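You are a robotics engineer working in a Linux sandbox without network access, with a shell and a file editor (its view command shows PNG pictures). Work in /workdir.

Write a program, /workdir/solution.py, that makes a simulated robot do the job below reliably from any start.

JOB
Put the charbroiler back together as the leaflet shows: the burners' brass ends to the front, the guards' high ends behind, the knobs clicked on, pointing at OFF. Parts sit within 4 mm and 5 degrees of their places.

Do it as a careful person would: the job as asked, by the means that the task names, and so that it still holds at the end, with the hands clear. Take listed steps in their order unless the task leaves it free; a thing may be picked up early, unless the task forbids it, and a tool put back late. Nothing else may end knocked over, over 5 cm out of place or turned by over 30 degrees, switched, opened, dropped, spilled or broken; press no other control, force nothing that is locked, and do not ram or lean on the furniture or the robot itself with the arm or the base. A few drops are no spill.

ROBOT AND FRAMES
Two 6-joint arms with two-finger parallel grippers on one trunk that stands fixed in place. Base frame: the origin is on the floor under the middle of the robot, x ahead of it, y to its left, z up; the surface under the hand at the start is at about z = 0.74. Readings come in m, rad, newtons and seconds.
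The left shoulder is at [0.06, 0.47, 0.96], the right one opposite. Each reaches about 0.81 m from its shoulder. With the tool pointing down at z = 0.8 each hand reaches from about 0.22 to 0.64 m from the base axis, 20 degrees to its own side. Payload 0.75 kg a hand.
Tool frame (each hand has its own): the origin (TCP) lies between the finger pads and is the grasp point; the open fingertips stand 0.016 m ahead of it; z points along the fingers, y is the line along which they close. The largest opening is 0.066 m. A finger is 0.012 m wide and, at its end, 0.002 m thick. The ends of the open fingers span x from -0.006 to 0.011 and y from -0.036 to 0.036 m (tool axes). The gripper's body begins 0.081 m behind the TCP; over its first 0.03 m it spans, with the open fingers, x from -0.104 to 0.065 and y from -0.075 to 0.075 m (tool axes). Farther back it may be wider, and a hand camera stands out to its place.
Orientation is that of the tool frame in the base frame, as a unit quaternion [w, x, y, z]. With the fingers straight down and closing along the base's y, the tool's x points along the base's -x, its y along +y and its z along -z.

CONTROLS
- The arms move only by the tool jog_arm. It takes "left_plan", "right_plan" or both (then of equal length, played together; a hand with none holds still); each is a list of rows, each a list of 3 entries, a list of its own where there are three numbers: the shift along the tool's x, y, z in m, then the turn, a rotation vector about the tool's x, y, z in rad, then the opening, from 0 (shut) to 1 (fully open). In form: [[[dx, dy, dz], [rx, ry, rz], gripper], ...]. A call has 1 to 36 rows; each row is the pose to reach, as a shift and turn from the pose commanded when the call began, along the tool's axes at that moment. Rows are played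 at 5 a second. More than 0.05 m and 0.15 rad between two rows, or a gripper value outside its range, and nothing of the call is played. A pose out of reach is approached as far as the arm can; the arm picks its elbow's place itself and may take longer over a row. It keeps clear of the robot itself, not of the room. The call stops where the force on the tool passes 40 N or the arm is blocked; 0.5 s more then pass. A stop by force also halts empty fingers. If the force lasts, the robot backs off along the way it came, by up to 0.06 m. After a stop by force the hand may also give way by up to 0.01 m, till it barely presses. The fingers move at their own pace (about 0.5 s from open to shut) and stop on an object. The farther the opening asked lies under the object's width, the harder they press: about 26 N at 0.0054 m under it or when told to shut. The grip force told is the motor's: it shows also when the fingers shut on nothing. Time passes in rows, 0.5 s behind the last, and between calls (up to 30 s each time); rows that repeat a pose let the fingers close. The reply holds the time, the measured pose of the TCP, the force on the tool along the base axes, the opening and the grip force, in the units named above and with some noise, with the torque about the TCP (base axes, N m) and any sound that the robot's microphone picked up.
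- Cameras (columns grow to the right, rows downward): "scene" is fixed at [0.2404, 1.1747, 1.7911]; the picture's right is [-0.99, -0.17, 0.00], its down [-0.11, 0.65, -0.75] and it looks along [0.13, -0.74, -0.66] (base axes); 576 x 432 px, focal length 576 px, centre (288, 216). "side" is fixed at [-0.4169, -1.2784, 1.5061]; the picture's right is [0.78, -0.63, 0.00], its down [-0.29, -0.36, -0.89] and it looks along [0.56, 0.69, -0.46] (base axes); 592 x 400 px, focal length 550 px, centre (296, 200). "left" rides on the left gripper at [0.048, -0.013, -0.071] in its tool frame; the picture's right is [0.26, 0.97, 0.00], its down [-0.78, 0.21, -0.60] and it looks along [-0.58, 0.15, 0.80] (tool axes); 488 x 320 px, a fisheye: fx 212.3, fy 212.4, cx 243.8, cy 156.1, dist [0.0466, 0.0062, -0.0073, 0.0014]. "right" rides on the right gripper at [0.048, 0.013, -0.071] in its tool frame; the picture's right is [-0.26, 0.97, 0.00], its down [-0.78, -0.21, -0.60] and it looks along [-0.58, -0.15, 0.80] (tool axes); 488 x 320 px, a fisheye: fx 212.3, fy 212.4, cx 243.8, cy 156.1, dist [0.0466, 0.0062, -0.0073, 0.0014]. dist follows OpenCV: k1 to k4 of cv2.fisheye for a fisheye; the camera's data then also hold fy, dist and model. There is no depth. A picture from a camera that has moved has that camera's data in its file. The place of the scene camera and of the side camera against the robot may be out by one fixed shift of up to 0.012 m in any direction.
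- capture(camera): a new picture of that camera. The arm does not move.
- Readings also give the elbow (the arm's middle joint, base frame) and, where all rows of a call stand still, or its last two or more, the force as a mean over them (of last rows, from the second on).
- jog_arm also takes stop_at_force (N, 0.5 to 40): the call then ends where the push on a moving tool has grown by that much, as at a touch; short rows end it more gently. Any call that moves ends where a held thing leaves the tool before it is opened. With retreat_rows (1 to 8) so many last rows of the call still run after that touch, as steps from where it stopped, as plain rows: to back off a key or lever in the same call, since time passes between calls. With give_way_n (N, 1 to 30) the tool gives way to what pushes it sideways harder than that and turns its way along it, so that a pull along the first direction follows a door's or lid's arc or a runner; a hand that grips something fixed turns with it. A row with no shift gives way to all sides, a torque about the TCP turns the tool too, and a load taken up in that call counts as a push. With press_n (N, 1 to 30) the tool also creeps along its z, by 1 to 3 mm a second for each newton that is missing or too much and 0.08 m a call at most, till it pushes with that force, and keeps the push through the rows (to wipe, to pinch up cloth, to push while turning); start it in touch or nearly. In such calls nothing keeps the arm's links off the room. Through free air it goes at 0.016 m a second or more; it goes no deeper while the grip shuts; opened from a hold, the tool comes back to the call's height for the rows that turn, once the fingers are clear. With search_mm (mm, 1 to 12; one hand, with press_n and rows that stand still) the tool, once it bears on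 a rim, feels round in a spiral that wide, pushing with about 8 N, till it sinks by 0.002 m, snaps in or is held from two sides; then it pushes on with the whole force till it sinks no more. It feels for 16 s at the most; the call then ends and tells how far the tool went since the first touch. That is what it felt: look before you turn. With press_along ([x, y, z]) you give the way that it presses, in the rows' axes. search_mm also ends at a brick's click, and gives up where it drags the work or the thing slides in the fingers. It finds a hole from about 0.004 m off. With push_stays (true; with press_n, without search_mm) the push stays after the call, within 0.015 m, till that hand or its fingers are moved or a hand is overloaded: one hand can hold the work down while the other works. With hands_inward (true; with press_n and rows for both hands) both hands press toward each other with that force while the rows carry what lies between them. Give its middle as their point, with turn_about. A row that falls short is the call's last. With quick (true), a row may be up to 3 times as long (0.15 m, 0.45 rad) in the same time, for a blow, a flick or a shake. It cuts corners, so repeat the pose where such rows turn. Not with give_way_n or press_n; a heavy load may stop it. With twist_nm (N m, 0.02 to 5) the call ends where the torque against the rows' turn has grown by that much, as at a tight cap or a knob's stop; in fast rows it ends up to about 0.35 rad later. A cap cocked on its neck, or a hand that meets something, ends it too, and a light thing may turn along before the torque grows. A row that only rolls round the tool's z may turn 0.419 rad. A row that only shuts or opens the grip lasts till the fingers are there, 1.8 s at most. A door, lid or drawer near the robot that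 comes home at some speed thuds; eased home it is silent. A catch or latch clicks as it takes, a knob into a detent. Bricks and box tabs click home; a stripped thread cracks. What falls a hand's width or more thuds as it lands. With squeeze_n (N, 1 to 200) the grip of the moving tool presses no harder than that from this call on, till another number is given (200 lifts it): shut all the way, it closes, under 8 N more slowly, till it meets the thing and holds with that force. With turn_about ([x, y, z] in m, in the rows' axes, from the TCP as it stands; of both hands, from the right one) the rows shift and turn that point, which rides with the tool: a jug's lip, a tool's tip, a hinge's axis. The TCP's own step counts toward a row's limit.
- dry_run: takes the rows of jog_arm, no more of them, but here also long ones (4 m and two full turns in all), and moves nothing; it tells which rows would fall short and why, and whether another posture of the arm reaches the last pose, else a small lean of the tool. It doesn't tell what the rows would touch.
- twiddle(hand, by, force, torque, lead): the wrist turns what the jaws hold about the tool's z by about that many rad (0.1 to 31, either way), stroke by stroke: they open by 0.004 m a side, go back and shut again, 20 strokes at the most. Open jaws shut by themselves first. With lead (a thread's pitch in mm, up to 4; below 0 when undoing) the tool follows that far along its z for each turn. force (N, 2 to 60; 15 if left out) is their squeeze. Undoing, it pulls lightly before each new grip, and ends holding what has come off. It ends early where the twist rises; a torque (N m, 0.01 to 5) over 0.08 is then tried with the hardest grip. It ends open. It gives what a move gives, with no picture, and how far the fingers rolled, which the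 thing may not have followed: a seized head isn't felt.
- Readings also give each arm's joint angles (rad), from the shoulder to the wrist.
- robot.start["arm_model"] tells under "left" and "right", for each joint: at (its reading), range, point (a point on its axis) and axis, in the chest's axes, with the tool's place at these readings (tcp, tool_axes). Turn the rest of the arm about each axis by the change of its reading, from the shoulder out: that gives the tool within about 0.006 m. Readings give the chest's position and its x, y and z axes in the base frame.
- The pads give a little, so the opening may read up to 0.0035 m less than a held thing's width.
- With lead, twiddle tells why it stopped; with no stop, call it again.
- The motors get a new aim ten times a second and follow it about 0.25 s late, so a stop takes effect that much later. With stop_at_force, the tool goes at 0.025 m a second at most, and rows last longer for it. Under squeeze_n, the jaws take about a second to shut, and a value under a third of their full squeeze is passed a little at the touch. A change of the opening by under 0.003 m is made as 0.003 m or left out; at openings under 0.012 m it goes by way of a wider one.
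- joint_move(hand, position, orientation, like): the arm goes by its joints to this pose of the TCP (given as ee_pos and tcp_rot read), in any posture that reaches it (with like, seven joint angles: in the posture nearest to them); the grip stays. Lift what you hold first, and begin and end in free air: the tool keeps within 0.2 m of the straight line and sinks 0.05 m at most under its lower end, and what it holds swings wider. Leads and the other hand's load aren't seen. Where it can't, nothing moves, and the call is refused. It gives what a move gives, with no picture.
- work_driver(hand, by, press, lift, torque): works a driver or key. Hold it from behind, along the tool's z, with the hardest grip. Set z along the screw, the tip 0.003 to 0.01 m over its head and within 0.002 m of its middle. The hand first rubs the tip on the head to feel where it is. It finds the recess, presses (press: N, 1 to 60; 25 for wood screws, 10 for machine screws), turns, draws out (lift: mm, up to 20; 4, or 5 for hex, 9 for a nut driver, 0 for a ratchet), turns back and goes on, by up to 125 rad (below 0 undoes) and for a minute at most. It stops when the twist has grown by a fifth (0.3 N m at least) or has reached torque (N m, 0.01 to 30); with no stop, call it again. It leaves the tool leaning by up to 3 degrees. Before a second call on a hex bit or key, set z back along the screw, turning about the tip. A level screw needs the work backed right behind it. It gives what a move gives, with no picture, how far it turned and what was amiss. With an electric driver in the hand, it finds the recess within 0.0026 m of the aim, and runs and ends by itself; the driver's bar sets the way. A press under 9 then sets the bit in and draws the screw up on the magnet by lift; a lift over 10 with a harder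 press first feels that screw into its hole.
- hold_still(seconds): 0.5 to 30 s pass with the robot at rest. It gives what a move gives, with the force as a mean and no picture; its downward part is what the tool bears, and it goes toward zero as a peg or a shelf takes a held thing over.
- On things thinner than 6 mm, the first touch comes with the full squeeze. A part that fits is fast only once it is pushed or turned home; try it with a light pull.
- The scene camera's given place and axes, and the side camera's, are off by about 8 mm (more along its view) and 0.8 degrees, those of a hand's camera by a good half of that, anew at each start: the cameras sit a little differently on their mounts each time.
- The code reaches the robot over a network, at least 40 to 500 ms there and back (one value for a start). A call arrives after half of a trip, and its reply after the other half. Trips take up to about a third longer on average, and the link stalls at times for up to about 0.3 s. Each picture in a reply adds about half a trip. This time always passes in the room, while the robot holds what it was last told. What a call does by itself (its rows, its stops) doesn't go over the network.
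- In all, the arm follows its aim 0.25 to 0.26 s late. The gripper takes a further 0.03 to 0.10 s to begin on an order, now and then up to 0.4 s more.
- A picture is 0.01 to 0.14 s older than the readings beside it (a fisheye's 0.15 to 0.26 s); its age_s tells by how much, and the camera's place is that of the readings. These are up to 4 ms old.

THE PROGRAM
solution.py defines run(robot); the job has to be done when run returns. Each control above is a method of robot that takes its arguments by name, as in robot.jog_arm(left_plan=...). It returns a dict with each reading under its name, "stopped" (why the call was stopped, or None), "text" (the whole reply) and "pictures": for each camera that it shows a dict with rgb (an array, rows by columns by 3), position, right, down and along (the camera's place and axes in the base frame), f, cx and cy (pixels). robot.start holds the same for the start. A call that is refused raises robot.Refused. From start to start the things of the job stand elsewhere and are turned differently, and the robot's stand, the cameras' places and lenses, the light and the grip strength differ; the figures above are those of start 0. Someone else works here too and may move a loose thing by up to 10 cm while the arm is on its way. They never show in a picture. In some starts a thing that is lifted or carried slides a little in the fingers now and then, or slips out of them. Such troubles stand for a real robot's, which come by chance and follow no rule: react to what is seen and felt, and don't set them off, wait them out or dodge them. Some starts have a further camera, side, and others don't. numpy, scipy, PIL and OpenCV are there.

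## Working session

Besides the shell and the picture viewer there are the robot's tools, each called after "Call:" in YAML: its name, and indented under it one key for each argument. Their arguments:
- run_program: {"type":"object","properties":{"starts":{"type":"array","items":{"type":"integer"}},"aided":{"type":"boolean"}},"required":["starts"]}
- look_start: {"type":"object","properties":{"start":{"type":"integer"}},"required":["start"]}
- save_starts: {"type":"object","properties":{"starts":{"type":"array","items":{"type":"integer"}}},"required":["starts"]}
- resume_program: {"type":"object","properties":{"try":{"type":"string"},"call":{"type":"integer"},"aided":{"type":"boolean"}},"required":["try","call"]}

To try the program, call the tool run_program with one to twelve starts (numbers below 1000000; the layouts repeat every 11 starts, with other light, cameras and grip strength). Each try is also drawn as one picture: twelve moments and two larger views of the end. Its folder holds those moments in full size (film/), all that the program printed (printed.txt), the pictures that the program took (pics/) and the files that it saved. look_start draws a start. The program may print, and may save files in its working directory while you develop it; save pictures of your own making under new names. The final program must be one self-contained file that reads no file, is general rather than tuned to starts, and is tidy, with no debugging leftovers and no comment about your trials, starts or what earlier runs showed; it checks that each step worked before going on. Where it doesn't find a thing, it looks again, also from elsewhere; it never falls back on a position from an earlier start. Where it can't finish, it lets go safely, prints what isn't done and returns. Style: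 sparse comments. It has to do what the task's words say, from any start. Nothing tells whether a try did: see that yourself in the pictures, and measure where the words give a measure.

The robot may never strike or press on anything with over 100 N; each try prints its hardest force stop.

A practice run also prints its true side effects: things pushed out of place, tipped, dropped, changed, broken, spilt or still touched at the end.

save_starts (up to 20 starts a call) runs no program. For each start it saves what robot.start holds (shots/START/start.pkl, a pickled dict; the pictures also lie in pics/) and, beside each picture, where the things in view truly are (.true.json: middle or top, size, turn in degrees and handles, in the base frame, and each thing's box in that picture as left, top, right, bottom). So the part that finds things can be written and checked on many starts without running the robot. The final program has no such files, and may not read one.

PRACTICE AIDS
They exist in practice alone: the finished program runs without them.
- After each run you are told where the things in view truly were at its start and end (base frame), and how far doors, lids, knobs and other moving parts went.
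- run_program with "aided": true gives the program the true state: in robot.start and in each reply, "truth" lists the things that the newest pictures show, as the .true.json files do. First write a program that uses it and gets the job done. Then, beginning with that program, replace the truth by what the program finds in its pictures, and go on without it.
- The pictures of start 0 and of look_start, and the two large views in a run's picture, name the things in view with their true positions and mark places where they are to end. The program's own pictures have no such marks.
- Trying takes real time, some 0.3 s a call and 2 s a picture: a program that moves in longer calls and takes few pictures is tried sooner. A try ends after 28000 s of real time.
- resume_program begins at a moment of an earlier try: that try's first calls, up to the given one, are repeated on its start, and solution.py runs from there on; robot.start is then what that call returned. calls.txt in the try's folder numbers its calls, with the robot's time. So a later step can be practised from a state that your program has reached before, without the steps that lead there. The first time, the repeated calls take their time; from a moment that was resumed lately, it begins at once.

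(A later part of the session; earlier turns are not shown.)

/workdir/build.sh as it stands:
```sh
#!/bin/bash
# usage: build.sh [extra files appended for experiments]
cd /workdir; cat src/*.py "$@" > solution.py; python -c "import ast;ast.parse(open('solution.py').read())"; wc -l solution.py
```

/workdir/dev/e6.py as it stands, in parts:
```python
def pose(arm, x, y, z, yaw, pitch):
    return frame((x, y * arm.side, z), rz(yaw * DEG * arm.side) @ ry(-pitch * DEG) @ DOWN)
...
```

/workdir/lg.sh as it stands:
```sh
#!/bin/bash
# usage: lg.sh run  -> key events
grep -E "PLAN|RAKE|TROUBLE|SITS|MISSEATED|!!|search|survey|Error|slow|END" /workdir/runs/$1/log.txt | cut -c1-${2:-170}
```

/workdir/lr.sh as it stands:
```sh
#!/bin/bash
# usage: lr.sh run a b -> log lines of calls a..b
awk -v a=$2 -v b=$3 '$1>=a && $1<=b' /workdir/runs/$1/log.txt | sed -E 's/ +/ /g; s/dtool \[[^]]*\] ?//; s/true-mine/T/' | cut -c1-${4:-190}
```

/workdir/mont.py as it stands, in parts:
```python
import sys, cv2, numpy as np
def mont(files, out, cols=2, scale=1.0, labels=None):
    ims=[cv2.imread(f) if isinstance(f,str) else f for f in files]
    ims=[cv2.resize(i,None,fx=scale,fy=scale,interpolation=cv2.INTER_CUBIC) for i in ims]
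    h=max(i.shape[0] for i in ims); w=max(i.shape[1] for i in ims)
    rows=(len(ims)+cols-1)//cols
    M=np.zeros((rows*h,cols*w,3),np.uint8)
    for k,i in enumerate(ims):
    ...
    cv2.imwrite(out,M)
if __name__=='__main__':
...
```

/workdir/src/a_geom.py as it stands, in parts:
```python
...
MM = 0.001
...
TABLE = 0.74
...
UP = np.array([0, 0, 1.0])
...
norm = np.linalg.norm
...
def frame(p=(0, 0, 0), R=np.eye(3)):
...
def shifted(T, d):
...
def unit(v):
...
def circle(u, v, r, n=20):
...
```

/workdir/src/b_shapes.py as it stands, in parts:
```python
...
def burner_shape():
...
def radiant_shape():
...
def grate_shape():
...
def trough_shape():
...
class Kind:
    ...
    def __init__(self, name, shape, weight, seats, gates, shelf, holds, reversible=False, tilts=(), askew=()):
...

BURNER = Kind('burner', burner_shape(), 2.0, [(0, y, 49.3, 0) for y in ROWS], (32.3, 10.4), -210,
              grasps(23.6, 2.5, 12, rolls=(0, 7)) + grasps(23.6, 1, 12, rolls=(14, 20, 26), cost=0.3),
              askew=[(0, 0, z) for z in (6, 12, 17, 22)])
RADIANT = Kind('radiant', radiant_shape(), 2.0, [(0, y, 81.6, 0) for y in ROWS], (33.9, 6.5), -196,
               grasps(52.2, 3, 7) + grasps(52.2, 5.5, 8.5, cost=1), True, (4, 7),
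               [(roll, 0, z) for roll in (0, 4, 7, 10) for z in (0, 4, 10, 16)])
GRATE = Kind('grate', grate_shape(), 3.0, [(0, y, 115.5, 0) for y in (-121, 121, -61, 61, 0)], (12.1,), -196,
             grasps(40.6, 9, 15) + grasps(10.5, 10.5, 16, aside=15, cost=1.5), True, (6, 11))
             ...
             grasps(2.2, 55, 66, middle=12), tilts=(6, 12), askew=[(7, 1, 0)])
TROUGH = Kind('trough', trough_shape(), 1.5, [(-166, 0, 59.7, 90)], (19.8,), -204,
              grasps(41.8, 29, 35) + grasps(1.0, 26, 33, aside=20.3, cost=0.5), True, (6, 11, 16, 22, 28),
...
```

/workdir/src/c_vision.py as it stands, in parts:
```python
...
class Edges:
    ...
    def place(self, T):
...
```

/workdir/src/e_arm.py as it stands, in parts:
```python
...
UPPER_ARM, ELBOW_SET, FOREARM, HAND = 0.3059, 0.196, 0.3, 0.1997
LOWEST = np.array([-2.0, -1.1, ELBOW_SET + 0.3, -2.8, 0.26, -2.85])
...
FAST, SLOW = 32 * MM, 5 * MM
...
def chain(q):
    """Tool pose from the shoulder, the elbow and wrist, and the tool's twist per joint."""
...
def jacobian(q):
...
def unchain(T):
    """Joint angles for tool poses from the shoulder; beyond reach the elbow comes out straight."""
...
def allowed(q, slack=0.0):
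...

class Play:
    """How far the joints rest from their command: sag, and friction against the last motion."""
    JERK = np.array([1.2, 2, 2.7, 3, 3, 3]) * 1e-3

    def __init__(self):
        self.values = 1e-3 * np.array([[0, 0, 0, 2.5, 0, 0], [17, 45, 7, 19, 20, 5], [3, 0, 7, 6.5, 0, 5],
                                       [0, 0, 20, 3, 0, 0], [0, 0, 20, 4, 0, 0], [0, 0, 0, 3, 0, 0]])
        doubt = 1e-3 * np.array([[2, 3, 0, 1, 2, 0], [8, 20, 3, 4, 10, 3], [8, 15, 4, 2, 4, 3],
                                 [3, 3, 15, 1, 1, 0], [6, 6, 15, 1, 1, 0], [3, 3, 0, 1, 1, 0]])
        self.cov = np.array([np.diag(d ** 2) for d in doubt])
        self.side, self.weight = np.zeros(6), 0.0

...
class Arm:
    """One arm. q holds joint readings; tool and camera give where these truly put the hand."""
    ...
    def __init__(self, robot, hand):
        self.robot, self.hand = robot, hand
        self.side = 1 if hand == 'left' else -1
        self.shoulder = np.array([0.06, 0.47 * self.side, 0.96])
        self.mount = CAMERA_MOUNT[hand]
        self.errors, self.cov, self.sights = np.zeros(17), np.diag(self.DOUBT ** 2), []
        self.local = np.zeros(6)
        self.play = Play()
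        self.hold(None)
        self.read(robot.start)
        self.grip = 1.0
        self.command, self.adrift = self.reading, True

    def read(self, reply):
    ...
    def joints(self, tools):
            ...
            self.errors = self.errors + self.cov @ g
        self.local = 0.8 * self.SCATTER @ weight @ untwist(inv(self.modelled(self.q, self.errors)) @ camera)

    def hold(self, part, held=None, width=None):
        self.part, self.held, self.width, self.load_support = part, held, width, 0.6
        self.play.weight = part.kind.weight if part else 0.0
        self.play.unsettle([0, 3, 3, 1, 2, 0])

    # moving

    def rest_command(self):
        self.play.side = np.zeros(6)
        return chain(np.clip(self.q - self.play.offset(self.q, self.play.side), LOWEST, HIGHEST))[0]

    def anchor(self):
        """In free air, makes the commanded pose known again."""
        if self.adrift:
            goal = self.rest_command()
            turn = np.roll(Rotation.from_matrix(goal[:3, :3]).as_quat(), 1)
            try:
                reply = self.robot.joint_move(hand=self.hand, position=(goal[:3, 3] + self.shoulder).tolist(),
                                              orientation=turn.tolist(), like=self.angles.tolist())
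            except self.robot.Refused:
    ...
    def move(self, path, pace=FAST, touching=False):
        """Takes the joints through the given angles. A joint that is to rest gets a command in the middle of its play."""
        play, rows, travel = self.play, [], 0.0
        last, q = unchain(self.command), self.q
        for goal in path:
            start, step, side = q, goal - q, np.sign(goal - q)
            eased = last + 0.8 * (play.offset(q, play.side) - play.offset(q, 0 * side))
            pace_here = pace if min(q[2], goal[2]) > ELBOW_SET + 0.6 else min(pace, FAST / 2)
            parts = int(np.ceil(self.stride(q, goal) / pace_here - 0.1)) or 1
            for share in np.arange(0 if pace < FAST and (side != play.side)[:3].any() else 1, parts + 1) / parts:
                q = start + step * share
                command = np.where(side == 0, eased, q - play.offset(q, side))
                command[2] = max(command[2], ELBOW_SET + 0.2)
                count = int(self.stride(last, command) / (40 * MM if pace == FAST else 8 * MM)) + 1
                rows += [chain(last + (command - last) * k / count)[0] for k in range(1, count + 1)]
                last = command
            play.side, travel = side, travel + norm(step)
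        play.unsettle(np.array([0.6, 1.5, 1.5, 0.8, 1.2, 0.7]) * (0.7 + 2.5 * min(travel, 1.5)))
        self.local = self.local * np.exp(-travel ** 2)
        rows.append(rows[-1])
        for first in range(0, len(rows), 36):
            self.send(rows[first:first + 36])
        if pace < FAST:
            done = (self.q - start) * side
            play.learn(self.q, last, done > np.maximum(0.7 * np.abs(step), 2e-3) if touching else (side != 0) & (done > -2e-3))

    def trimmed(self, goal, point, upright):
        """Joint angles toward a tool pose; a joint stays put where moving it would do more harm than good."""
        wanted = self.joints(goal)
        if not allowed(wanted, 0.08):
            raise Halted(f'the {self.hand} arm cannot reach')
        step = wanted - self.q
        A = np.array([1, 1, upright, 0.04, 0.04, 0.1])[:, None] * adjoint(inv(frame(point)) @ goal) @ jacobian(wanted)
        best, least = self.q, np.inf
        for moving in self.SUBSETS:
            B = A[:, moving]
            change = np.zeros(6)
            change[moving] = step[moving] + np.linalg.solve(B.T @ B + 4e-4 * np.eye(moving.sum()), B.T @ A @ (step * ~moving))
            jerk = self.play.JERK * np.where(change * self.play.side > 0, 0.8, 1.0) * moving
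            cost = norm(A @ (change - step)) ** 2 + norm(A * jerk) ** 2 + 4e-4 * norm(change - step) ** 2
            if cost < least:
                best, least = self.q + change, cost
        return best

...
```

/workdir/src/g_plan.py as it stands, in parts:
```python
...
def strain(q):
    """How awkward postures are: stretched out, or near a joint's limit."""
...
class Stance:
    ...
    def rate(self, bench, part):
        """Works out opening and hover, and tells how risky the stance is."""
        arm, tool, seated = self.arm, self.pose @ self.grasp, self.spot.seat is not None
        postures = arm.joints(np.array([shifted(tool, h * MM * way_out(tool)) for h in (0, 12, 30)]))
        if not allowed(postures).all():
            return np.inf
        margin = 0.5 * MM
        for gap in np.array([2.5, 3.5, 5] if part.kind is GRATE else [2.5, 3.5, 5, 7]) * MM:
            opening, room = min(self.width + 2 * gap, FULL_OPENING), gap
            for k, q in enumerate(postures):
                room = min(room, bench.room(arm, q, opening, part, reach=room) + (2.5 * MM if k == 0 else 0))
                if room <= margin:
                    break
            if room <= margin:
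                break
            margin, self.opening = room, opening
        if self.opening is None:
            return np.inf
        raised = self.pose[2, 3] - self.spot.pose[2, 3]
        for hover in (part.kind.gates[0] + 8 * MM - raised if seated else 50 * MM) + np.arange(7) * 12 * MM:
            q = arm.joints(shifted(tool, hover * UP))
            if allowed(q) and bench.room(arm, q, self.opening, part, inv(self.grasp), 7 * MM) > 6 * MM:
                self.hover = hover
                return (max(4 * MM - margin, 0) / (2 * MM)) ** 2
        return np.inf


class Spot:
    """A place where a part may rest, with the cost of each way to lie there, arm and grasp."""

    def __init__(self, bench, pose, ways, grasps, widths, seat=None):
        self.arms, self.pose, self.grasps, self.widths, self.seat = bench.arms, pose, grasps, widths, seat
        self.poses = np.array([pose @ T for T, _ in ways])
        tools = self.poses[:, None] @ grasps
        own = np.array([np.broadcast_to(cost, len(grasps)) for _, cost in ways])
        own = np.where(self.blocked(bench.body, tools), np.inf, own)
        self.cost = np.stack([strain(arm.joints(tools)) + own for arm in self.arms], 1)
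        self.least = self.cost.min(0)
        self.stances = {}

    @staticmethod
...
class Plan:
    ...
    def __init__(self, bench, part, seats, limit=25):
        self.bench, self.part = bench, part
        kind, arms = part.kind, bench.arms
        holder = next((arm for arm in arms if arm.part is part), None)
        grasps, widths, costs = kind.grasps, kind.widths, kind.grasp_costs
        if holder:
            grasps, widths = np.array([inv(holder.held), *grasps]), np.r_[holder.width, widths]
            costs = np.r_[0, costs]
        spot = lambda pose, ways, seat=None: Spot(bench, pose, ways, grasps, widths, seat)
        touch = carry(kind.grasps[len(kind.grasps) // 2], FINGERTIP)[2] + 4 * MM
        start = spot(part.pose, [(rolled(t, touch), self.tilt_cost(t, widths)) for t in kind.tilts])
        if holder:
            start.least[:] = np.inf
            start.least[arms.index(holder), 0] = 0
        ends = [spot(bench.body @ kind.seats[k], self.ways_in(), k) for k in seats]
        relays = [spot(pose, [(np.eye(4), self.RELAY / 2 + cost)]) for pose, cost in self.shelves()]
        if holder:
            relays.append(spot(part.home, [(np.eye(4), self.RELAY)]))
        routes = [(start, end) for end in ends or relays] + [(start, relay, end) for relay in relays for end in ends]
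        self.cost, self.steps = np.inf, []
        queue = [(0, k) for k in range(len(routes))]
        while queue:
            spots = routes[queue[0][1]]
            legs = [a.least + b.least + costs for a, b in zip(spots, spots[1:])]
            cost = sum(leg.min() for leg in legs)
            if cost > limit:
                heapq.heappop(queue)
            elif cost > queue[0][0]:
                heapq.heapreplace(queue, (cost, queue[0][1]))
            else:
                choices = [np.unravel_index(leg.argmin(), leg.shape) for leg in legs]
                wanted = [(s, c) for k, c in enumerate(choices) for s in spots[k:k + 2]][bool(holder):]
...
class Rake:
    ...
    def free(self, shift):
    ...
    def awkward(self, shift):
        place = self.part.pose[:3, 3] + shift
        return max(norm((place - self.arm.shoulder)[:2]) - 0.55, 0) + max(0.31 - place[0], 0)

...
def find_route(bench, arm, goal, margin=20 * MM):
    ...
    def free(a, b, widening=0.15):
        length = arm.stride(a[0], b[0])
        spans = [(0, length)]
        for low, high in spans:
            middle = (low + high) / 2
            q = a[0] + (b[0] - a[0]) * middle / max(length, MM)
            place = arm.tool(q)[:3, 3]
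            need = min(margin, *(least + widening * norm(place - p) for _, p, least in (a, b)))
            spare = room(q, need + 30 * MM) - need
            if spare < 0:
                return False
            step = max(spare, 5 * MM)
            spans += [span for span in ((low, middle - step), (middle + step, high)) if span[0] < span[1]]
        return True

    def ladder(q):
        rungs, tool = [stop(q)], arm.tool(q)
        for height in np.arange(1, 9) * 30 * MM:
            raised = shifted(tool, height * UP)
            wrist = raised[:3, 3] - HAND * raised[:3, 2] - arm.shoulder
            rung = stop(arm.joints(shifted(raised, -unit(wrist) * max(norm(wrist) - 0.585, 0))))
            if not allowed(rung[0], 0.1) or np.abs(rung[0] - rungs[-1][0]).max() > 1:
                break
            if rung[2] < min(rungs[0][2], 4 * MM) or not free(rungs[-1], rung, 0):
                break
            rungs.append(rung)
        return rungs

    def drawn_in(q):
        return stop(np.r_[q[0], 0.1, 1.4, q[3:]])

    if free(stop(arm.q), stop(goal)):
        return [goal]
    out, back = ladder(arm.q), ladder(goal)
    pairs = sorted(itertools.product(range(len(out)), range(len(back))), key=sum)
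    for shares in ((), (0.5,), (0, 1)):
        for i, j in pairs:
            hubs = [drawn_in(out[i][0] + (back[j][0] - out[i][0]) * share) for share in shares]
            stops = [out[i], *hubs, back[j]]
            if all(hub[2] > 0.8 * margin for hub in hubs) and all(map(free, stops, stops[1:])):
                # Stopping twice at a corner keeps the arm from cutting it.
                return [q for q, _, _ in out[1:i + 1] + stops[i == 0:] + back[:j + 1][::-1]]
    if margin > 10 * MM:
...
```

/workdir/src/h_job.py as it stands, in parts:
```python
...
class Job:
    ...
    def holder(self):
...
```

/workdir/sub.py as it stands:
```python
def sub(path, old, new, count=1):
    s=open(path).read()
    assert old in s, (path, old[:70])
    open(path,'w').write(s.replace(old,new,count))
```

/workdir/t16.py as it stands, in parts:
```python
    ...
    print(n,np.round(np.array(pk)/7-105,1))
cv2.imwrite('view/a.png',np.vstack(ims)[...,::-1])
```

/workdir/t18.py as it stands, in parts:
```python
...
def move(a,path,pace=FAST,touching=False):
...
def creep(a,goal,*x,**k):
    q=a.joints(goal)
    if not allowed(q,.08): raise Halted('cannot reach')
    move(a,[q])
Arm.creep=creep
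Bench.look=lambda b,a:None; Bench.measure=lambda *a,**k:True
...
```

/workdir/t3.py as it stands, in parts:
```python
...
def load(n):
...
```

```bash
cd /workdir; cat > t21.py <<'EOF'
exec(open('off.py').read())
import sys
rows=[]
for f in sorted(glob.glob('runs/*/moves.pkl')):
    if f[5:8]<sys.argv[1]: continue
    for m in pickle.load(open(f,'rb')):
        q=m['q']; T,(e,w),_=chain(q); prev=m['path'][-2] if len(m['path'])>1 else m['q0']
        rows.append((f[5:16],m['n'],m['hand'][0],m['load'] or 'none',np.hypot(*e[:2])*np.sign(q[1]+ELBOW_SET),np.hypot(*w[:2]),np.hypot(*T[:2,3]),(m['path'][-1]-prev)[1]*1e3,(q-prev)[1]*1e3,(q-m['c'])[1]*1e3,(q-m['c'])[2]*1e3,(q-prev)[2]*1e3,m['force'][2]))
pickle.dump(rows,open('view/rows.pkl','wb'))
S=3; im=np.full((620,1400,3),255,np.uint8)
col=dict(none=(0,0,0),burner=(255,0,0),radiant=(0,150,0),grate=(0,0,255),guard=(200,0,200),trough=(0,200,200),knob=(128,128,128))
for r in rows:
    x=int((r[6]-.2)*2400); y=int(560-r[9]*3.4)
    if r[8]<-4: cv2.circle(im,(x,y),3,col[r[3]],-1)
    elif r[8]>4: cv2.circle(im,(x,y),3,col[r[3]],1)
    elif r[7]<-4: cv2.drawMarker(im,(x,y),col[r[3]],1,8)
for v in range(0,170,20): cv2.putText(im,str(v),(0,int(560-v*3.4)),0,.5,(0,0,0))
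for v in np.arange(.25,.78,.05): cv2.putText(im,'%.2f'%v,(int((v-.2)*2400)-15,612),0,.5,(0,0,0))
cv2.imwrite('view/a.png',im)
EOF
python3 t21.py 014
```

```text
(no output)
```

View /workdir/view/a.png

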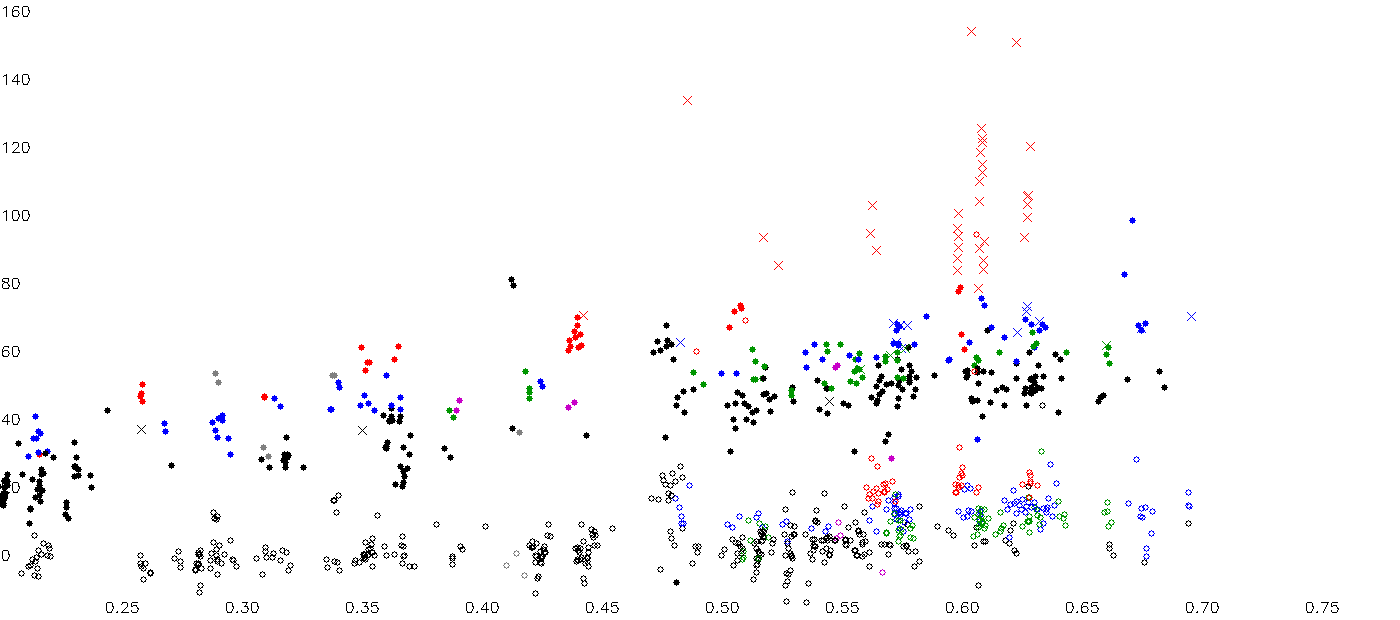

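```bash
cd /workdir; cat > t22.py <<'EOF'
exec(open('off.py').read())
from scipy.optimize import least_squares
np.set_printoptions(precision=1,suppress=True,linewidth=200)
D=[]
for f in sorted(glob.glob('runs/*/moves.pkl')):
    if f[5:8]<'014': continue
    for m in pickle.load(open(f,'rb')):
        q=m['q']; prev=m['path'][-2] if len(m['path'])>1 else m['q0']
        T,(e,w),_=chain(q); lev=-T[2,:3]@jacobian(q)[:3]
        D.append(dict(run=f[5:16],hand=m['hand'],n=m['n'],k=m['load'] or 'none',q=q,dq=q-prev,want=m['path'][-1]-prev,off=(q-m['c'])*1e3,lev=lev,free=m['free'],F=m['force'],e=UPPER_ARM*np.sin(q[1]+ELBOW_SET),f=FOREARM*np.sin(q[1]+q[2]),h=lev[1]-UPPER_ARM*np.sin(q[1]+ELBOW_SET)-FOREARM*np.sin(q[1]+q[2])))
names=['burner','radiant','grate','guard','knob']
for j in (1,2):
    d=[x for x in D if x['free'] and abs(x['dq'][j])>.006 and abs(x['off'][j])<76]
    s=np.array([np.sign(x['dq'][j]) for x in d]); G=np.array([[x['e']*(j==1),x['f'],x['h']] for x in d]); L=np.array([[x['lev'][j]*(x['k']==n) for n in names] for x in d]); y=np.array([x['off'][j] for x in d])
    def model(p):
        g=G@p[:3]; l=L@p[3:8]
        return p[8]+p[9]*g+l-s*(p[10]+p[11]*np.abs(g+l))
    r=least_squares(lambda p:np.r_[model(p)-y,(p[:3]-(130,70,35))*.02,p[3:8]*.01],[130,70,35,20,10,40,8,2,0,.3,3,.3],loss='soft_l1',f_scale=3)
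    print(j,len(d),'g',r.x[:3],'loads',r.x[3:8],'c %.1f u %.2f f0 %.1f mu %.2f'%tuple(r.x[8:]),'mad',np.median(abs(model(r.x)-y)))
    if j==1: P=r.x
idx=lambda x:np.dot(P[:3],[x['e'],x['f'],x['h']])+(P[3+names.index(x['k'])]*x['lev'][1] if x['k'] in names else 0)
for k in ['none']+names[:3]:
    ok=sorted(idx(x) for x in D if x['k']==k and x['dq'][1]<-.008 and x['off'][1]<80 and x['off'][1]>35); bad=sorted((idx(x),x['off'][1]) for x in D if x['k']==k and x['want'][1]<-.002 and x['dq'][1]>-.004 and x['off'][1]>66)
    print(k,'lifted',np.array(ok[-10:]),'stalled',[(round(a),round(b)) for a,b in bad[:9]],'maxF',max(norm(x['F']) for x in D if x['k']==k).round())
W=dict(none=0,burner=3.,radiant=1.6,grate=6.4,guard=1.3,knob=.3)
for j in range(6):
    d=[x for x in D if x['free'] and abs(x['dq'][j])>.006 and abs(x['off'][j])<76]
    s=np.array([np.sign(x['dq'][j]) for x in d]); far=np.array([x['e']+x['f']-.45 for x in d]); l=np.array([x['lev'][j]*W[x['k']] for x in d]); y=np.array([x['off'][j] for x in d])
    A=np.c_[1+0*s,far,l,-s,-s*far,-s*abs(l)]
    r=least_squares(lambda p:np.r_[A@p-y,p*.05],np.zeros(6),loss='soft_l1',f_scale=2); print(j,r.x,'mad %.1f'%np.median(abs(A@r.x-y)))
EOF
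python3 t22.py
```

```text
1 714 g [85.1 59.1  5.4] loads [18.4 10.2 40.1 10.2 29.2] c 0.0 u 0.75 f0 9.1 mu 0.34 mad 2.673371773504619
2 563 g [130.  232.3   6.5] loads [ 2.   9.8 24.6 25.7  2.7] c 0.4 u 0.09 f0 2.4 mu 0.07 mad 4.72979001213071
none lifted [41.4 41.5 41.6 41.7 41.9 42.  42.2 42.4 42.9 42.9] stalled [] maxF 29.0
burner lifted [51.4 51.5 52.2 52.6 52.7 52.7 52.8 52.9 53.4 53.4] stalled [(49, 69), (50, 70), (50, 69), (51, 70), (51, 67), (52, 70), (52, 69), (53, 67), (53, 68)] maxF 31.0
radiant lifted [45.1 45.6 45.6 45.9 46.1 46.8 46.9 47.3 47.3 48.5] stalled [] maxF 23.0
grate lifted [47.2 47.5 47.7 48.4 52.2 52.2 52.3 52.4 64.1 64.4] stalled [(49, 72), (57, 135), (58, 95), (60, 82), (60, 96), (60, 104), (60, 91), (60, 86), (61, 88)] maxF 38.0
0 [ 0.2  0.9 -0.   2.  -3.1  0. ] mad 1.9
1 [23.4 60.9  6.6 19.4 29.4  2.5] mad 2.7
2 [ 6.  -7.8  3.4  7.6 -8.  -0.4] mad 4.8
3 [-0.4  0.3 27.3  2.4  2.6  0.1] mad 2.3
4 [ 0.5  5.9 13.9  2.9 -1.7  0.3] mad 3.5
5 [ 0.5  0.4 -0.   2.  -1.1  0. ] mad 3.1
```

```bash
cd /workdir; python3 - <<'EOF'
from sub import sub
sub('src/b_shapes.py',"burner_shape(), 2.0,","burner_shape(), 2.8,")
sub('src/b_shapes.py',"radiant_shape(), 2.0,","radiant_shape(), 1.6,")
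sub('src/b_shapes.py',"grate_shape(), 3.0,","grate_shape(), 6.2,")
sub('src/b_shapes.py',"trough_shape(), 1.5,","trough_shape(), 1.2,")
sub('src/e_arm.py','''class Play:
''','''def effort(q, weight):
    """How far the shoulder must trail its command in order to rise with a load."""
    fore = q[..., 1] + q[..., 2]
    wrist = UPPER_ARM * np.sin(q[..., 1] + ELBOW_SET) + FOREARM * np.sin(fore)
    hand = HAND * (np.sin(fore) * np.cos(q[..., 4]) + np.cos(fore) * np.cos(q[..., 3]) * np.sin(q[..., 4]))
    return 0.0428 + 0.09 * (wrist - 0.45) + 0.0091 * weight * (wrist + hand)


def with_shoulder(q, angle, height):
    """The posture with the shoulder at a given angle, the wrist at a height above its own and the hand's bearing kept."""
    T, (_, wrist), _ = chain(q)
    drop = wrist[2] + height - UPPER_ARM * np.cos(angle + ELBOW_SET)
    elbow = max(np.arccos(np.clip(drop / FOREARM, -1, 1)) - angle, LOWEST[2] - 0.05)
    wrist = chain(np.r_[q[0], angle, elbow, q[3:]])[1][1]
    return unchain(frame(wrist + HAND * T[:3, 2], T[:3, :3]))


class Play:
''')
sub('src/e_arm.py','''[[0, 0, 0, 2.5, 0, 0], [17, 45, 7, 19, 20, 5], [3, 0, 7, 6.5, 0, 5],''','''[[0, 0, 0, 2.3, 0, 0], [23, 60, 6.6, 19.4, 29, 2.5], [5, 0, 4, 7, 0, 1],''')
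sub('src/e_arm.py','''[8, 20, 3, 4, 10, 3], [8, 15, 4, 2, 4, 3],''','''[6, 15, 1, 3, 8, 0.7], [8, 15, 3, 2, 4, 2],''')
sub('src/e_arm.py','''        self.play = Play()
''','''        self.play, self.stall = Play(), 0.071
''')
sub('src/e_arm.py','''    # moving

''','''    # moving

    def can_lift(self, q):
        """Far out, the shoulder can hold and lower a heavy part but not raise it."""
        return effort(q, self.play.weight) < self.stall

''')
sub('src/e_arm.py','''        if pace < FAST:
            done = (self.q - start) * side
''','''        if self.part and side[1] < 0 and self.q[1] - q[1] > 0.012 and self.q[1] - last[1] > 0.082:
            self.stall = min(self.stall, effort(self.q, play.weight) - 0.002)
        elif pace < FAST:
            done = (self.q - start) * side
''')
sub('src/e_arm.py','''        best, least = self.q, np.inf
''','''        best, least, strong = self.q, np.inf, self.can_lift(self.q)
''')
sub('src/e_arm.py','''            if cost < least:
''','''            if cost < least and (strong or change[1] >= 0):
''')

s=open('src/g_plan.py').read()
s=s.replace('''    def __init__(self, bench, pose, ways, grasps, widths, seat=None):''','''    def __init__(self, bench, weight, pose, ways, grasps, widths, seat=None):''')
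s=s.replace('''        self.cost = np.stack([strain(arm.joints(tools)) + own for arm in self.arms], 1)
        self.least = self.cost.min(0)
        self.stances = {}
''','''        postures = np.stack([arm.joints(tools) for arm in self.arms], 1)
        self.cost = strain(postures) + own[:, None]
        self.least = self.cost.min(0)
        self.postures = np.take_along_axis(postures, self.cost.argmin(0)[None, ..., None], 0)[0]
        self.weak = effort(self.postures, weight) > np.array([[arm.stall - 0.002] for arm in self.arms])
        self.stances = {}

    def leg(self, onward):
        """Costs of carrying the part on from here; an arm too weak to lift it can only reach farther out."""
        stuck = (onward.postures[..., 1] < self.postures[..., 1] - 0.02) | (self.pose[2, 3] < TABLE + 0.02)
        return self.least + onward.least + np.where(self.weak, np.where(stuck, np.inf, 1.0), 0)
''')
s=s.replace("Spot(bench, pose, ways","Spot(bench, kind.weight, pose, ways")
s=s.replace("legs = [a.least + b.least + costs for","legs = [a.leg(b) + costs for")
s=s.replace('''            start.least[arms.index(holder), 0] = 0
''','''            start.least[arms.index(holder), 0] = 0
            start.postures[:], start.weak[:] = holder.q, not holder.can_lift(holder.q)
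''')
s=s.replace('''        return max(norm((place - self.arm.shoulder)[:2]) - 0.55, 0) + max(0.31 - place[0], 0)''','''        easy = 0.42 if self.part.kind is GRATE else 0.55
        return max(norm((place - self.arm.shoulder)[:2]) - easy, 0) + max(0.31 - place[0], 0)''')
s=s.replace('''        spans = [(0, length)]
        for low''','''        if b[0][1] < a[0][1] - 0.004 and not (arm.can_lift(a[0]) and arm.can_lift(b[0])):
            return False
        spans = [(0, length)]
        for low''')
a=s.index('    def ladder(q):'); b=s.index('    def drawn_in')
s=s[:a]+'''    def ladder(q, climbing):
        rungs = [stop(q)]
        for _ in range(8):
            last, tool = rungs[-1][0], shifted(arm.tool(rungs[-1][0]), 30 * MM * UP)
            wrist = tool[:3, 3] - HAND * tool[:3, 2] - arm.shoulder
            q = arm.joints(shifted(tool, -unit(wrist) * max(norm(wrist) - 0.585, 0)))
            if (q[1] < last[1]) == climbing and not (arm.can_lift(last) and arm.can_lift(q)):
                q = with_shoulder(last, last[1], 30 * MM)
            rung = stop(q)
            if not allowed(q, 0.1) or not 0.01 < np.abs(q - last).max() < 1 or rung[2] < min(rungs[0][2], 4 * MM):
                break
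            if not (free(rungs[-1], rung, 0) if climbing else free(rung, rungs[-1], 0)):
                break
            rungs.append(rung)
        return rungs

'''+s[b:]
s=s.replace('''    if free(stop(arm.q), stop(goal)):
        return [goal]
    out, back = ladder(arm.q), ladder(goal)
''','''    if goal[1] < arm.q[1] and not arm.can_lift(arm.q):
        goal = with_shoulder(goal, arm.q[1], 0)
    if free(stop(arm.q), stop(goal)):
        return [goal]
    out, back = ladder(arm.q, True), ladder(goal, False)
''')
open('src/g_plan.py','w').write(s)
sub('src/g_plan.py',"part.kind.gates[0] + 8 * MM - raised","part.kind.gates[0] + 14 * MM - raised")
s=open('t18.py').read()
s=s.replace('''    move(a,[q])
Arm.creep''','''    if q[1]<a.q[1] and not a.can_lift(a.q): q=a.trimmed(goal,goal[:3,3],1.0)
    move(a,[q])
Arm.creep''')
open('t18.py','w').write(s)
EOF
export OMP_NUM_THREADS=1; (K="burner grate" timeout 570 python3 t18.py 2 3 4 5 6 7 > o1.txt 2>&1 &) ; K="burner grate" timeout 570 python3 t18.py 8 9 10 11 12 > o2.txt 2>&1; sleep 40; cat o1.txt o2.txt | uniq | cut -c1-250
```

```text
2 bu10R bu6 bu11 bu6R bu3 gr2 gr6R gr4 gr3 grinf <140> gr6R gr3 <260> gr4 | route 42 16s max 1.9 plan 14s max 2.0
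3 bu5 bu6R bu3 bu5R bu1 gr2 gr5R gr3 gr0 grinf <130> gr4R gr2 <90Ls> <300> gr1 | route 42 12s max 1.7 plan 7s max 1.0
4 bu7R bu3 bu12R bu9 bu4R bu1 gr2 gr7R gr5 gr2 grinf <150> gr6 <30Ls> <50s> <280> gr1 | route 44 13s max 2.4 plan 10s max 1.8
5 bu2 bu9R bu6 bu1 gr2 gr5R gr2 gr1 grinf <110> gr3R gr1 <240> gr4R gr2 | route 40 16s max 2.3 plan 9s max 1.5
6 bu5 bu6R bu3 bu2 grinf <50> gr2 gr6R gr3 gr0 grinf <150Ls> gr5R gr2 grinf <90Ls> gr7 | route 39 11s max 1.5 plan 16s max 10.8
7 bu6R bu2 bu6R bu3 bu4R bu1 gr2 gr6 gr0 grinf <150> gr1 <250> gr1 | route 37 12s max 1.4 plan 7s max 1.0
8 bu4 bu14R bu12 bu3 gr4 gr6R gr2 gr3 <210> gr4R gr1 <350> gr6R gr3 | route 43 18s max 2.4 plan 11s max 1.7
no grate can be taken
9 bu2 bu10R bu7 bu1 gr2 gr5R gr2 gr1 grinf <120> gr3R gr1 grinf grinf grinf grinf grinf grinf grinf grinf grinf grinf grinf grinf grinf grinf FAIL | route 34 17s max 2.5 plan 10s max 2.1
10 bu4 bu7R bu3 bu4 gr7R gr2 gr5R gr3 gr1 grinf <100> gr4R gr1 <30Ls> grinf <200> gr2 | route 41 13s max 1.4 plan 10s max 2.2
11 bu4R bu1 bu5R bu1 bu4R bu0 gr2 gr3 gr0 grinf <150> gr1 <60L> <310> gr0 | route 38 12s max 1.1 plan 7s max 0.9
12 bu4R bu2 bu6R bu4 bu4R bu1 gr2 gr6R gr4 grinf <40> grinf gr0 grinf <60> gr2 <230> gr1 | route 42 10s max 1.0 plan 9s max 1.3
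```

```bash
cd /workdir; echo "ONLY = ('grate','guard','trough','knob')" > dev/only.py; ./build.sh dev/dbg.py dev/only.py
```

```text
1968 solution.py
```

Call:
run_program:
  starts: [16,13]
  aided: true

```text
start 16: the program ran to its end; ended at 1086 s after 536 calls; force stops 0; side effects: sw guard0 is still touched; picture: runs/020_start16/film.png
truly, at the start (base frame, m): tube burner middle [0.264, 0.413, 0.752], turned 11.0 degrees; flame radiant middle [0.47, 0.36, 0.753], turned 0.0 degrees; tube burner middle [0.337, 0.391, 0.752], turned -1.0 degrees; flame radiant middle [0.563, 0.355, 0.753], turned -1.0 degrees; tube burner middle [0.39, 0.332, 0.752], turned 7.0 degrees; flame radiant middle [0.658, 0.344, 0.753], turned -2.0 degrees; cast iron grate middle [0.257, -0.324, 0.752], turned -14.0 degrees; cast iron grate middle [0.378, -0.315, 0.752], turned 4.0 degrees; cast iron grate middle [0.474, -0.302, 0.752], turned -1.0 degrees; cast iron grate middle [0.555, -0.303, 0.752], turned 3.0 degrees; cast iron grate middle [0.697, -0.304, 0.752], turned 21.0 degrees; splash guard middle [0.457, 0.551, 0.781], turned -103.0 degrees; splash guard middle [0.439, 0.67, 0.781], turned -100.0 degrees; grease trough middle [0.698, -0.546, 0.76], turned 89.0 degrees; gas knob middle [0.334, -0.548, 0.755], turned -69.0 degrees; gas knob middle [0.397, -0.505, 0.755], turned -80.0 degrees
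truly, at the end (base frame, m): tube burner middle [0.264, 0.413, 0.752], turned 11.0 degrees; flame radiant middle [0.47, 0.36, 0.753], turned 0.0 degrees; tube burner middle [0.337, 0.391, 0.752], turned -1.0 degrees; flame radiant middle [0.563, 0.355, 0.753], turned -1.0 degrees; tube burner middle [0.39, 0.332, 0.752], turned 7.0 degrees; flame radiant middle [0.658, 0.344, 0.753], turned -2.0 degrees; cast iron grate middle [0.521, -0.089, 0.868], turned 90.0 degrees; cast iron grate middle [0.52, 0.151, 0.868], turned -90.0 degrees; cast iron grate middle [0.52, -0.03, 0.868], turned -90.0 degrees; cast iron grate middle [0.521, 0.09, 0.868], turned -90.0 degrees; cast iron grate middle [0.521, 0.03, 0.868], turned 91.0 degrees; splash guard middle [0.239, 0.507, 1.048], turned 90.0 degrees; splash guard middle [0.439, 0.67, 0.781], turned -100.0 degrees; grease trough middle [0.698, -0.546, 0.76], turned 89.0 degrees; gas knob middle [0.334, -0.548, 0.755], turned -69.0 degrees; gas knob middle [0.397, -0.505, 0.755], turned -80.0 degrees
the left arm cannot reach
the left arm cannot reach
the left arm cannot reach
the left arm cannot reach
not done: guard
seated 005000 calls 536 sim 1086 cpu 135

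start 13: the program ran to its end; ended at 1607 s after 734 calls; force stops 1, the hardest at 40 N; side effects: sw guard0 is still touched; picture: runs/020_start13/film.png
truly, at the start (base frame, m): tube burner middle [0.272, 0.256, 0.752], turned 3.0 degrees; flame radiant middle [0.53, 0.305, 0.753], turned 0.0 degrees; tube burner middle [0.367, 0.326, 0.752], turned 20.0 degrees; flame radiant middle [0.615, 0.333, 0.753], turned 5.0 degrees; tube burner middle [0.46, 0.319, 0.752], turned 3.0 degrees; flame radiant middle [0.692, 0.31, 0.753], turned 0.0 degrees; cast iron grate middle [0.331, -0.361, 0.752], turned 2.0 degrees; cast iron grate middle [0.431, -0.348, 0.752], turned -5.0 degrees; cast iron grate middle [0.529, -0.345, 0.752], turned 1.0 degrees; cast iron grate middle [0.628, -0.352, 0.752], turned -5.0 degrees; cast iron grate middle [0.762, -0.427, 0.752], turned 26.0 degrees; splash guard middle [0.467, 0.497, 0.781], turned -85.0 degrees; splash guard middle [0.473, 0.629, 0.781], turned 111.0 degrees; grease trough middle [0.663, -0.637, 0.76], turned -1.0 degrees; gas knob middle [0.323, -0.551, 0.755], turned -104.0 degrees; gas knob middle [0.457, -0.526, 0.755], turned -109.0 degrees
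truly, at the end (base frame, m): tube burner middle [0.272, 0.256, 0.752], turned 3.0 degrees; flame radiant middle [0.53, 0.305, 0.753], turned 0.0 degrees; tube burner middle [0.367, 0.326, 0.752], turned 20.0 degrees; flame radiant middle [0.615, 0.333, 0.753], turned 5.0 degrees; tube burner middle [0.46, 0.319, 0.752], turned 3.0 degrees; flame radiant middle [0.692, 0.31, 0.753], turned 0.0 degrees; cast iron grate middle [0.571, -0.141, 0.868], turned 90.0 degrees; cast iron grate middle [0.57, 0.1, 0.868], turned -90.0 degrees; cast iron grate middle [0.57, -0.081, 0.868], turned -90.0 degrees; cast iron grate middle [0.569, 0.041, 0.868], turned -90.0 degrees; cast iron grate middle [0.569, -0.02, 0.868], turned 90.0 degrees; splash guard middle [0.263, -0.495, 1.064], turned 90.0 degrees; splash guard middle [0.569, 0.14, 0.927], turned -90.0 degrees; grease trough middle [0.663, -0.637, 0.76], turned -1.0 degrees; gas knob middle [0.323, -0.551, 0.755], turned -104.0 degrees; gas knob middle [0.457, -0.526, 0.755], turned -109.0 degrees
a grate did not follow the fingers
a guard keeps catching on its seat
the right arm was stopped: stopped in row 5 (right hand): the force on the tool passed its limit at 40 N (the readings are from after the stop); the commanded pose is now the measured one
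a guard keeps catching on its seat
a guard keeps catching on its seat
a guard keeps catching on its seat
the right arm cannot reach
the right arm was stopped: stopped in row 24 (right hand): the arm was blocked; the commanded pose is now the measured one
not done: guard
seated 005100 calls 734 sim 1607 cpu 163
```

```bash
cd /workdir; ./lg.sh 020_start16 150 | grep -v "PLAN grate" | head -20; n=$(grep -m1 "PLAN guard" runs/020_start16/log.txt | awk '{print $1}'); ./lr.sh 020_start16 $n $((n+45)) 170
```

```text
  48 search 17 found; missing {} 
  48 survey {} body [506.   21.9] -0.25 cpu 47
  74 SITS grate [-0.8 -1.8  0.   0.   0.   0.2] true-mine [-0.7 -0.3  0.7] yaw -0.2
 123 SITS grate [ 0.5  0.2  0.   0.   0.  -0.2] true-mine [ 0.  -0.1  0.7] yaw 0.2
 123 RAKE grate (array([  1.3, -30. ,  -0. ]), 0.056, True) [0, 0]
 133 RAKE grate None []
 165 SITS grate [0.2 1.2 0.  0.  0.  0.3] true-mine [ 0.3 -0.1  0.7] yaw -0.3
 165 RAKE grate (array([-99.9,  -4.3,   0. ]), 0.056, False) [0, 0, 0, 0, 0]
 227 SITS grate [ 1.  -1.2  0.   0.   0.   0.1] true-mine [0.5 0.3 0.7] yaw -0.1
 227 RAKE grate (array([-228.7,  -24.1,    0. ]), 0.056, False) [32, 28, 20, 12, 4, 0, 0, 0, 0]
 325 SITS grate [-1.4  0.6  0.   0.   0.   0.5] true-mine [-0.2 -0.7  0.7] yaw 0.5
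 325 PLAN guard [445. 544. 740.] cost 0.4 0.1s seat 1 l p8 r0 o13 w2 t0 z0 op7.0 h50 | l p8 r0 o13 w2 t0 z0 op7.0 h100
 337 PLAN guard [450. 547. 793.] cost 0.3 0.1s seat 1 l p7 r0 o13 w2 t0 z0 op7.0 h100
 347 TROUBLE the left arm cannot reach
 348 PLAN guard [518. 181. 922.] cost 2.7 0.2s seat 1 l p-6 r-0 o13 w2 t0 z0 op7.0 h50 | l p8 r0 o13 w2 t0 z0 op7.0 h50 | l p8 r0 o13 w2 t0 z0 op7.0 h
 351 PLAN guard [294.  43. 845.] cost 2.7 0.3s seat 1 l p-20 r-0 o14 w2 t0 z0 op7.0 h50 | l p8 r0 o13 w2 t0 z0 op7.0 h50 | l p8 r0 o13 w2 t0 z0 op7.0 
 353 PLAN guard [295.  26. 855.] cost 2.8 0.1s seat 1 l p-14 r-0 o14 w2 t0 z0 op7.0 h50 | l p8 r0 o13 w2 t0 z0 op7.0 h50 | l p8 r0 o13 w2 t0 z0 op7.0 
 370 PLAN guard [297.  16. 820.] cost 0.3 0.2s seat 1 l p8 r0 o13 w2 t0 z0 op7.0 h50 | l p8 r0 o13 w2 t0 z0 op7.0 h100
 373 PLAN guard [298.   7. 820.] cost 0.4 0.2s seat 1 l p8 r0 o13 w2 t0 z0 op7.0 h50 | l p8 r0 o13 w2 t0 z0 op7.0 h100
 388 PLAN guard [299.   5. 877.] cost 0.2 0.1s seat 1 l p7 r-0 o12 w2 t0 z0 op7.0 h100
 325 look body n767 s0.65 
 325 measure grate True n518 s0.49 d [-1.4 0.6 1.2 -0.1 0.1 0.5] T [-0.2 -0.7 -0.5] yaw 0.5
 325 SITS grate [-1.4 0.6 0. 0. 0. 0.5] T [-0.2 -0.7 0.7] yaw 0.5
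 325 PLAN guard [445. 544. 740.] cost 0.4 0.1s seat 1 l p8 r0 o13 w2 t0 z0 op7.0 h50 | l p8 r0 o13 w2 t0 z0 op7.0 h100
 329 look body n95 s0.92 
 329 measure guard True n356 s0.66 d [-0.4 -0.1 0. 0. 0. -0.3] T [ 0.8 -0.2 -0.1] yaw -0.4
 330 creep err [ 0.4 1.3 -0.4] [0.2 0. 0.2]
 331 look body n75 s0.90 
 331 measure guard True n361 s0.71 d [-0.3 0. 0. 0. 0. -0.1] T [ 1.1 -0.2 -0.1] yaw -0.3
 332 creep err [-0.2 -0.2 0.7] [-0.3 0.4 -0.4]
 333 creep err [-0.7 0. 0.5] [-0. -0. -0.4]
 334 fingers 0.0 -> 2.5 F26 moved [-0.4 0.1 1.1 0.1 -0.2 -0.4]
 335 creep err [-2.3 -0.3 -2.1] [ 0.1 0.2 -0.1]
 336 creep err [3.4 3.1 1.6] [ 0.6 -0.5 0.1]
 337 look body n90 s0.92 | load s0.70/3 d[-0.2 0.1 -1.2 0.2 1. -0.1] T [ 2. 0.7 -0.6] yaw -0.5
 337 PLAN guard [450. 547. 793.] cost 0.3 0.1s seat 1 l p7 r0 o13 w2 t0 z0 op7.0 h100
 342 look body n447 s0.63 | load s0.71/3 d[-0.2 -0.2 0.5 -0.2 -0.2 -0. ] | x0.5 y1.5,3.0 z100.6,100.2 T [ 1.9 -0. -0.3] yaw -0.3
 346 creep err [ 2.1 -1. 7.1] [-0.4 -0.9 0.3]
 347 look body n356 s0.64 | load s0.56/12 d[ 0.2 -0.2 -1.7 -0.3 12.8 0.1] | x16.0 y-1.7,-0.1 z6.3,69.6 T [ 3.3 -0.3 13.3] yaw 0.7
 347 TROUBLE the left arm cannot reach
 348 creep err [ 1. -2.1 -44.3] [ 2.6 4.3 -0.3]
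 348 PLAN guard [518. 181. 922.] cost 2.7 0.2s seat 1 l p-6 r-0 o13 w2 t0 z0 op7.0 h50 | l p8 r0 o13 w2 t0 z0 op7.0 h50 | l p8 r0 o13 w2 t0 z0 op7.0 h100
 351 look body n499 s0.66 | load s0.44/12 d[-3.5 0. -2.6 0.3 14.7 -0.2] | x20.4 y4.4,0.7 z-13.3,64.9 T [ 7.7 -1.8 12.4] yaw 0.8
 351 PLAN guard [294. 43. 845.] cost 2.7 0.3s seat 1 l p-20 r-0 o14 w2 t0 z0 op7.0 h50 | l p8 r0 o13 w2 t0 z0 op7.0 h50 | l p8 r0 o13 w2 t0 z0 op7.0 h100
 353 look body n504 s0.71 | load s0.52/3 d[ 0.8 -0.2 0.3 -0.2 -5.9 0.3] | x3.0 y1.6,1.2 z45.0,26.0 T [11.1 -1.5 9. ] yaw 0.1
 353 PLAN guard [295. 26. 855.] cost 2.8 0.1s seat 1 l p-14 r-0 o14 w2 t0 z0 op7.0 h50 | l p8 r0 o13 w2 t0 z0 op7.0 h50 | l p8 r0 o13 w2 t0 z0 op7.0 h100
 355 look body n496 s0.67 | load s0.52/3 d[ 0.1 -0.2 -0.7 0. 0.2 0.2] | x8.4 y3.5,1.6 z22.2,34.0 T [ 9.5 -2.1 9.3] yaw 0.4
 357 creep err [1.5 0.3 3.5] [-0.3 -0.4 0. ]
 358 look body n420 s0.67 | load s0.52/3 d[ 1. 0.1 -0.9 -0.8 -2.9 -0.1] | x-1.0 y-3.7,-2.0 z21.0,6.5 T [ 8.8 -0.7 8.7] yaw -0.3
 361 creep err [-0.2 -0.2 1. ] [-0.2 -0.1 -0. ]
 362 look body n455 s0.66 | load s0.50/3 d[ 0.2 -0.3 -1.1 -0. 3.2 -0. ] | x2.9 y1.3,0.6 z4.0,17.4 T [ 8.2 -1.5 8.7] yaw 0.1
 364 creep err [ 0.5 1.3 -0.1] [-0.3 -0.3 -0.2]
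 365 look body n443 s0.64 | load s0.50/3 d[-0.1 -0. -0.7 -0.2 0.4 0.1] | x1.8 y0.3,-1.0 z9.2,9.6 T [ 8.3 -1.4 7. ] yaw 0.3
 366 creep err [ 0.6 -0.4 -1.7] [ 0.2 -0. 0.1]
 368 creep err [-0.3 -0.1 3.2] [-0.2 -0.2 -0.2]
 369 creep err [ 0.6 -0.3 0.1] [-0.1 -0.2 -0. ]
 370 look body n530 s0.67 
 370 measure guard True n277 s0.58 d [-6.5 -1.4 0. 0. 0. 0.6] T [12.5 -0.3 0.4] yaw -0.6
 370 PLAN guard [297. 16. 820.] cost 0.3 0.2s seat 1 l p8 r0 o13 w2 t0 z0 op7.0 h50 | l p8 r0 o13 w2 t0 z0 op7.0 h100
```

```bash
cd /workdir; python3 t15.py 020_start16:342 020_start16:347 020_start16:362 020_start16:370
```

```text
(no output)
```

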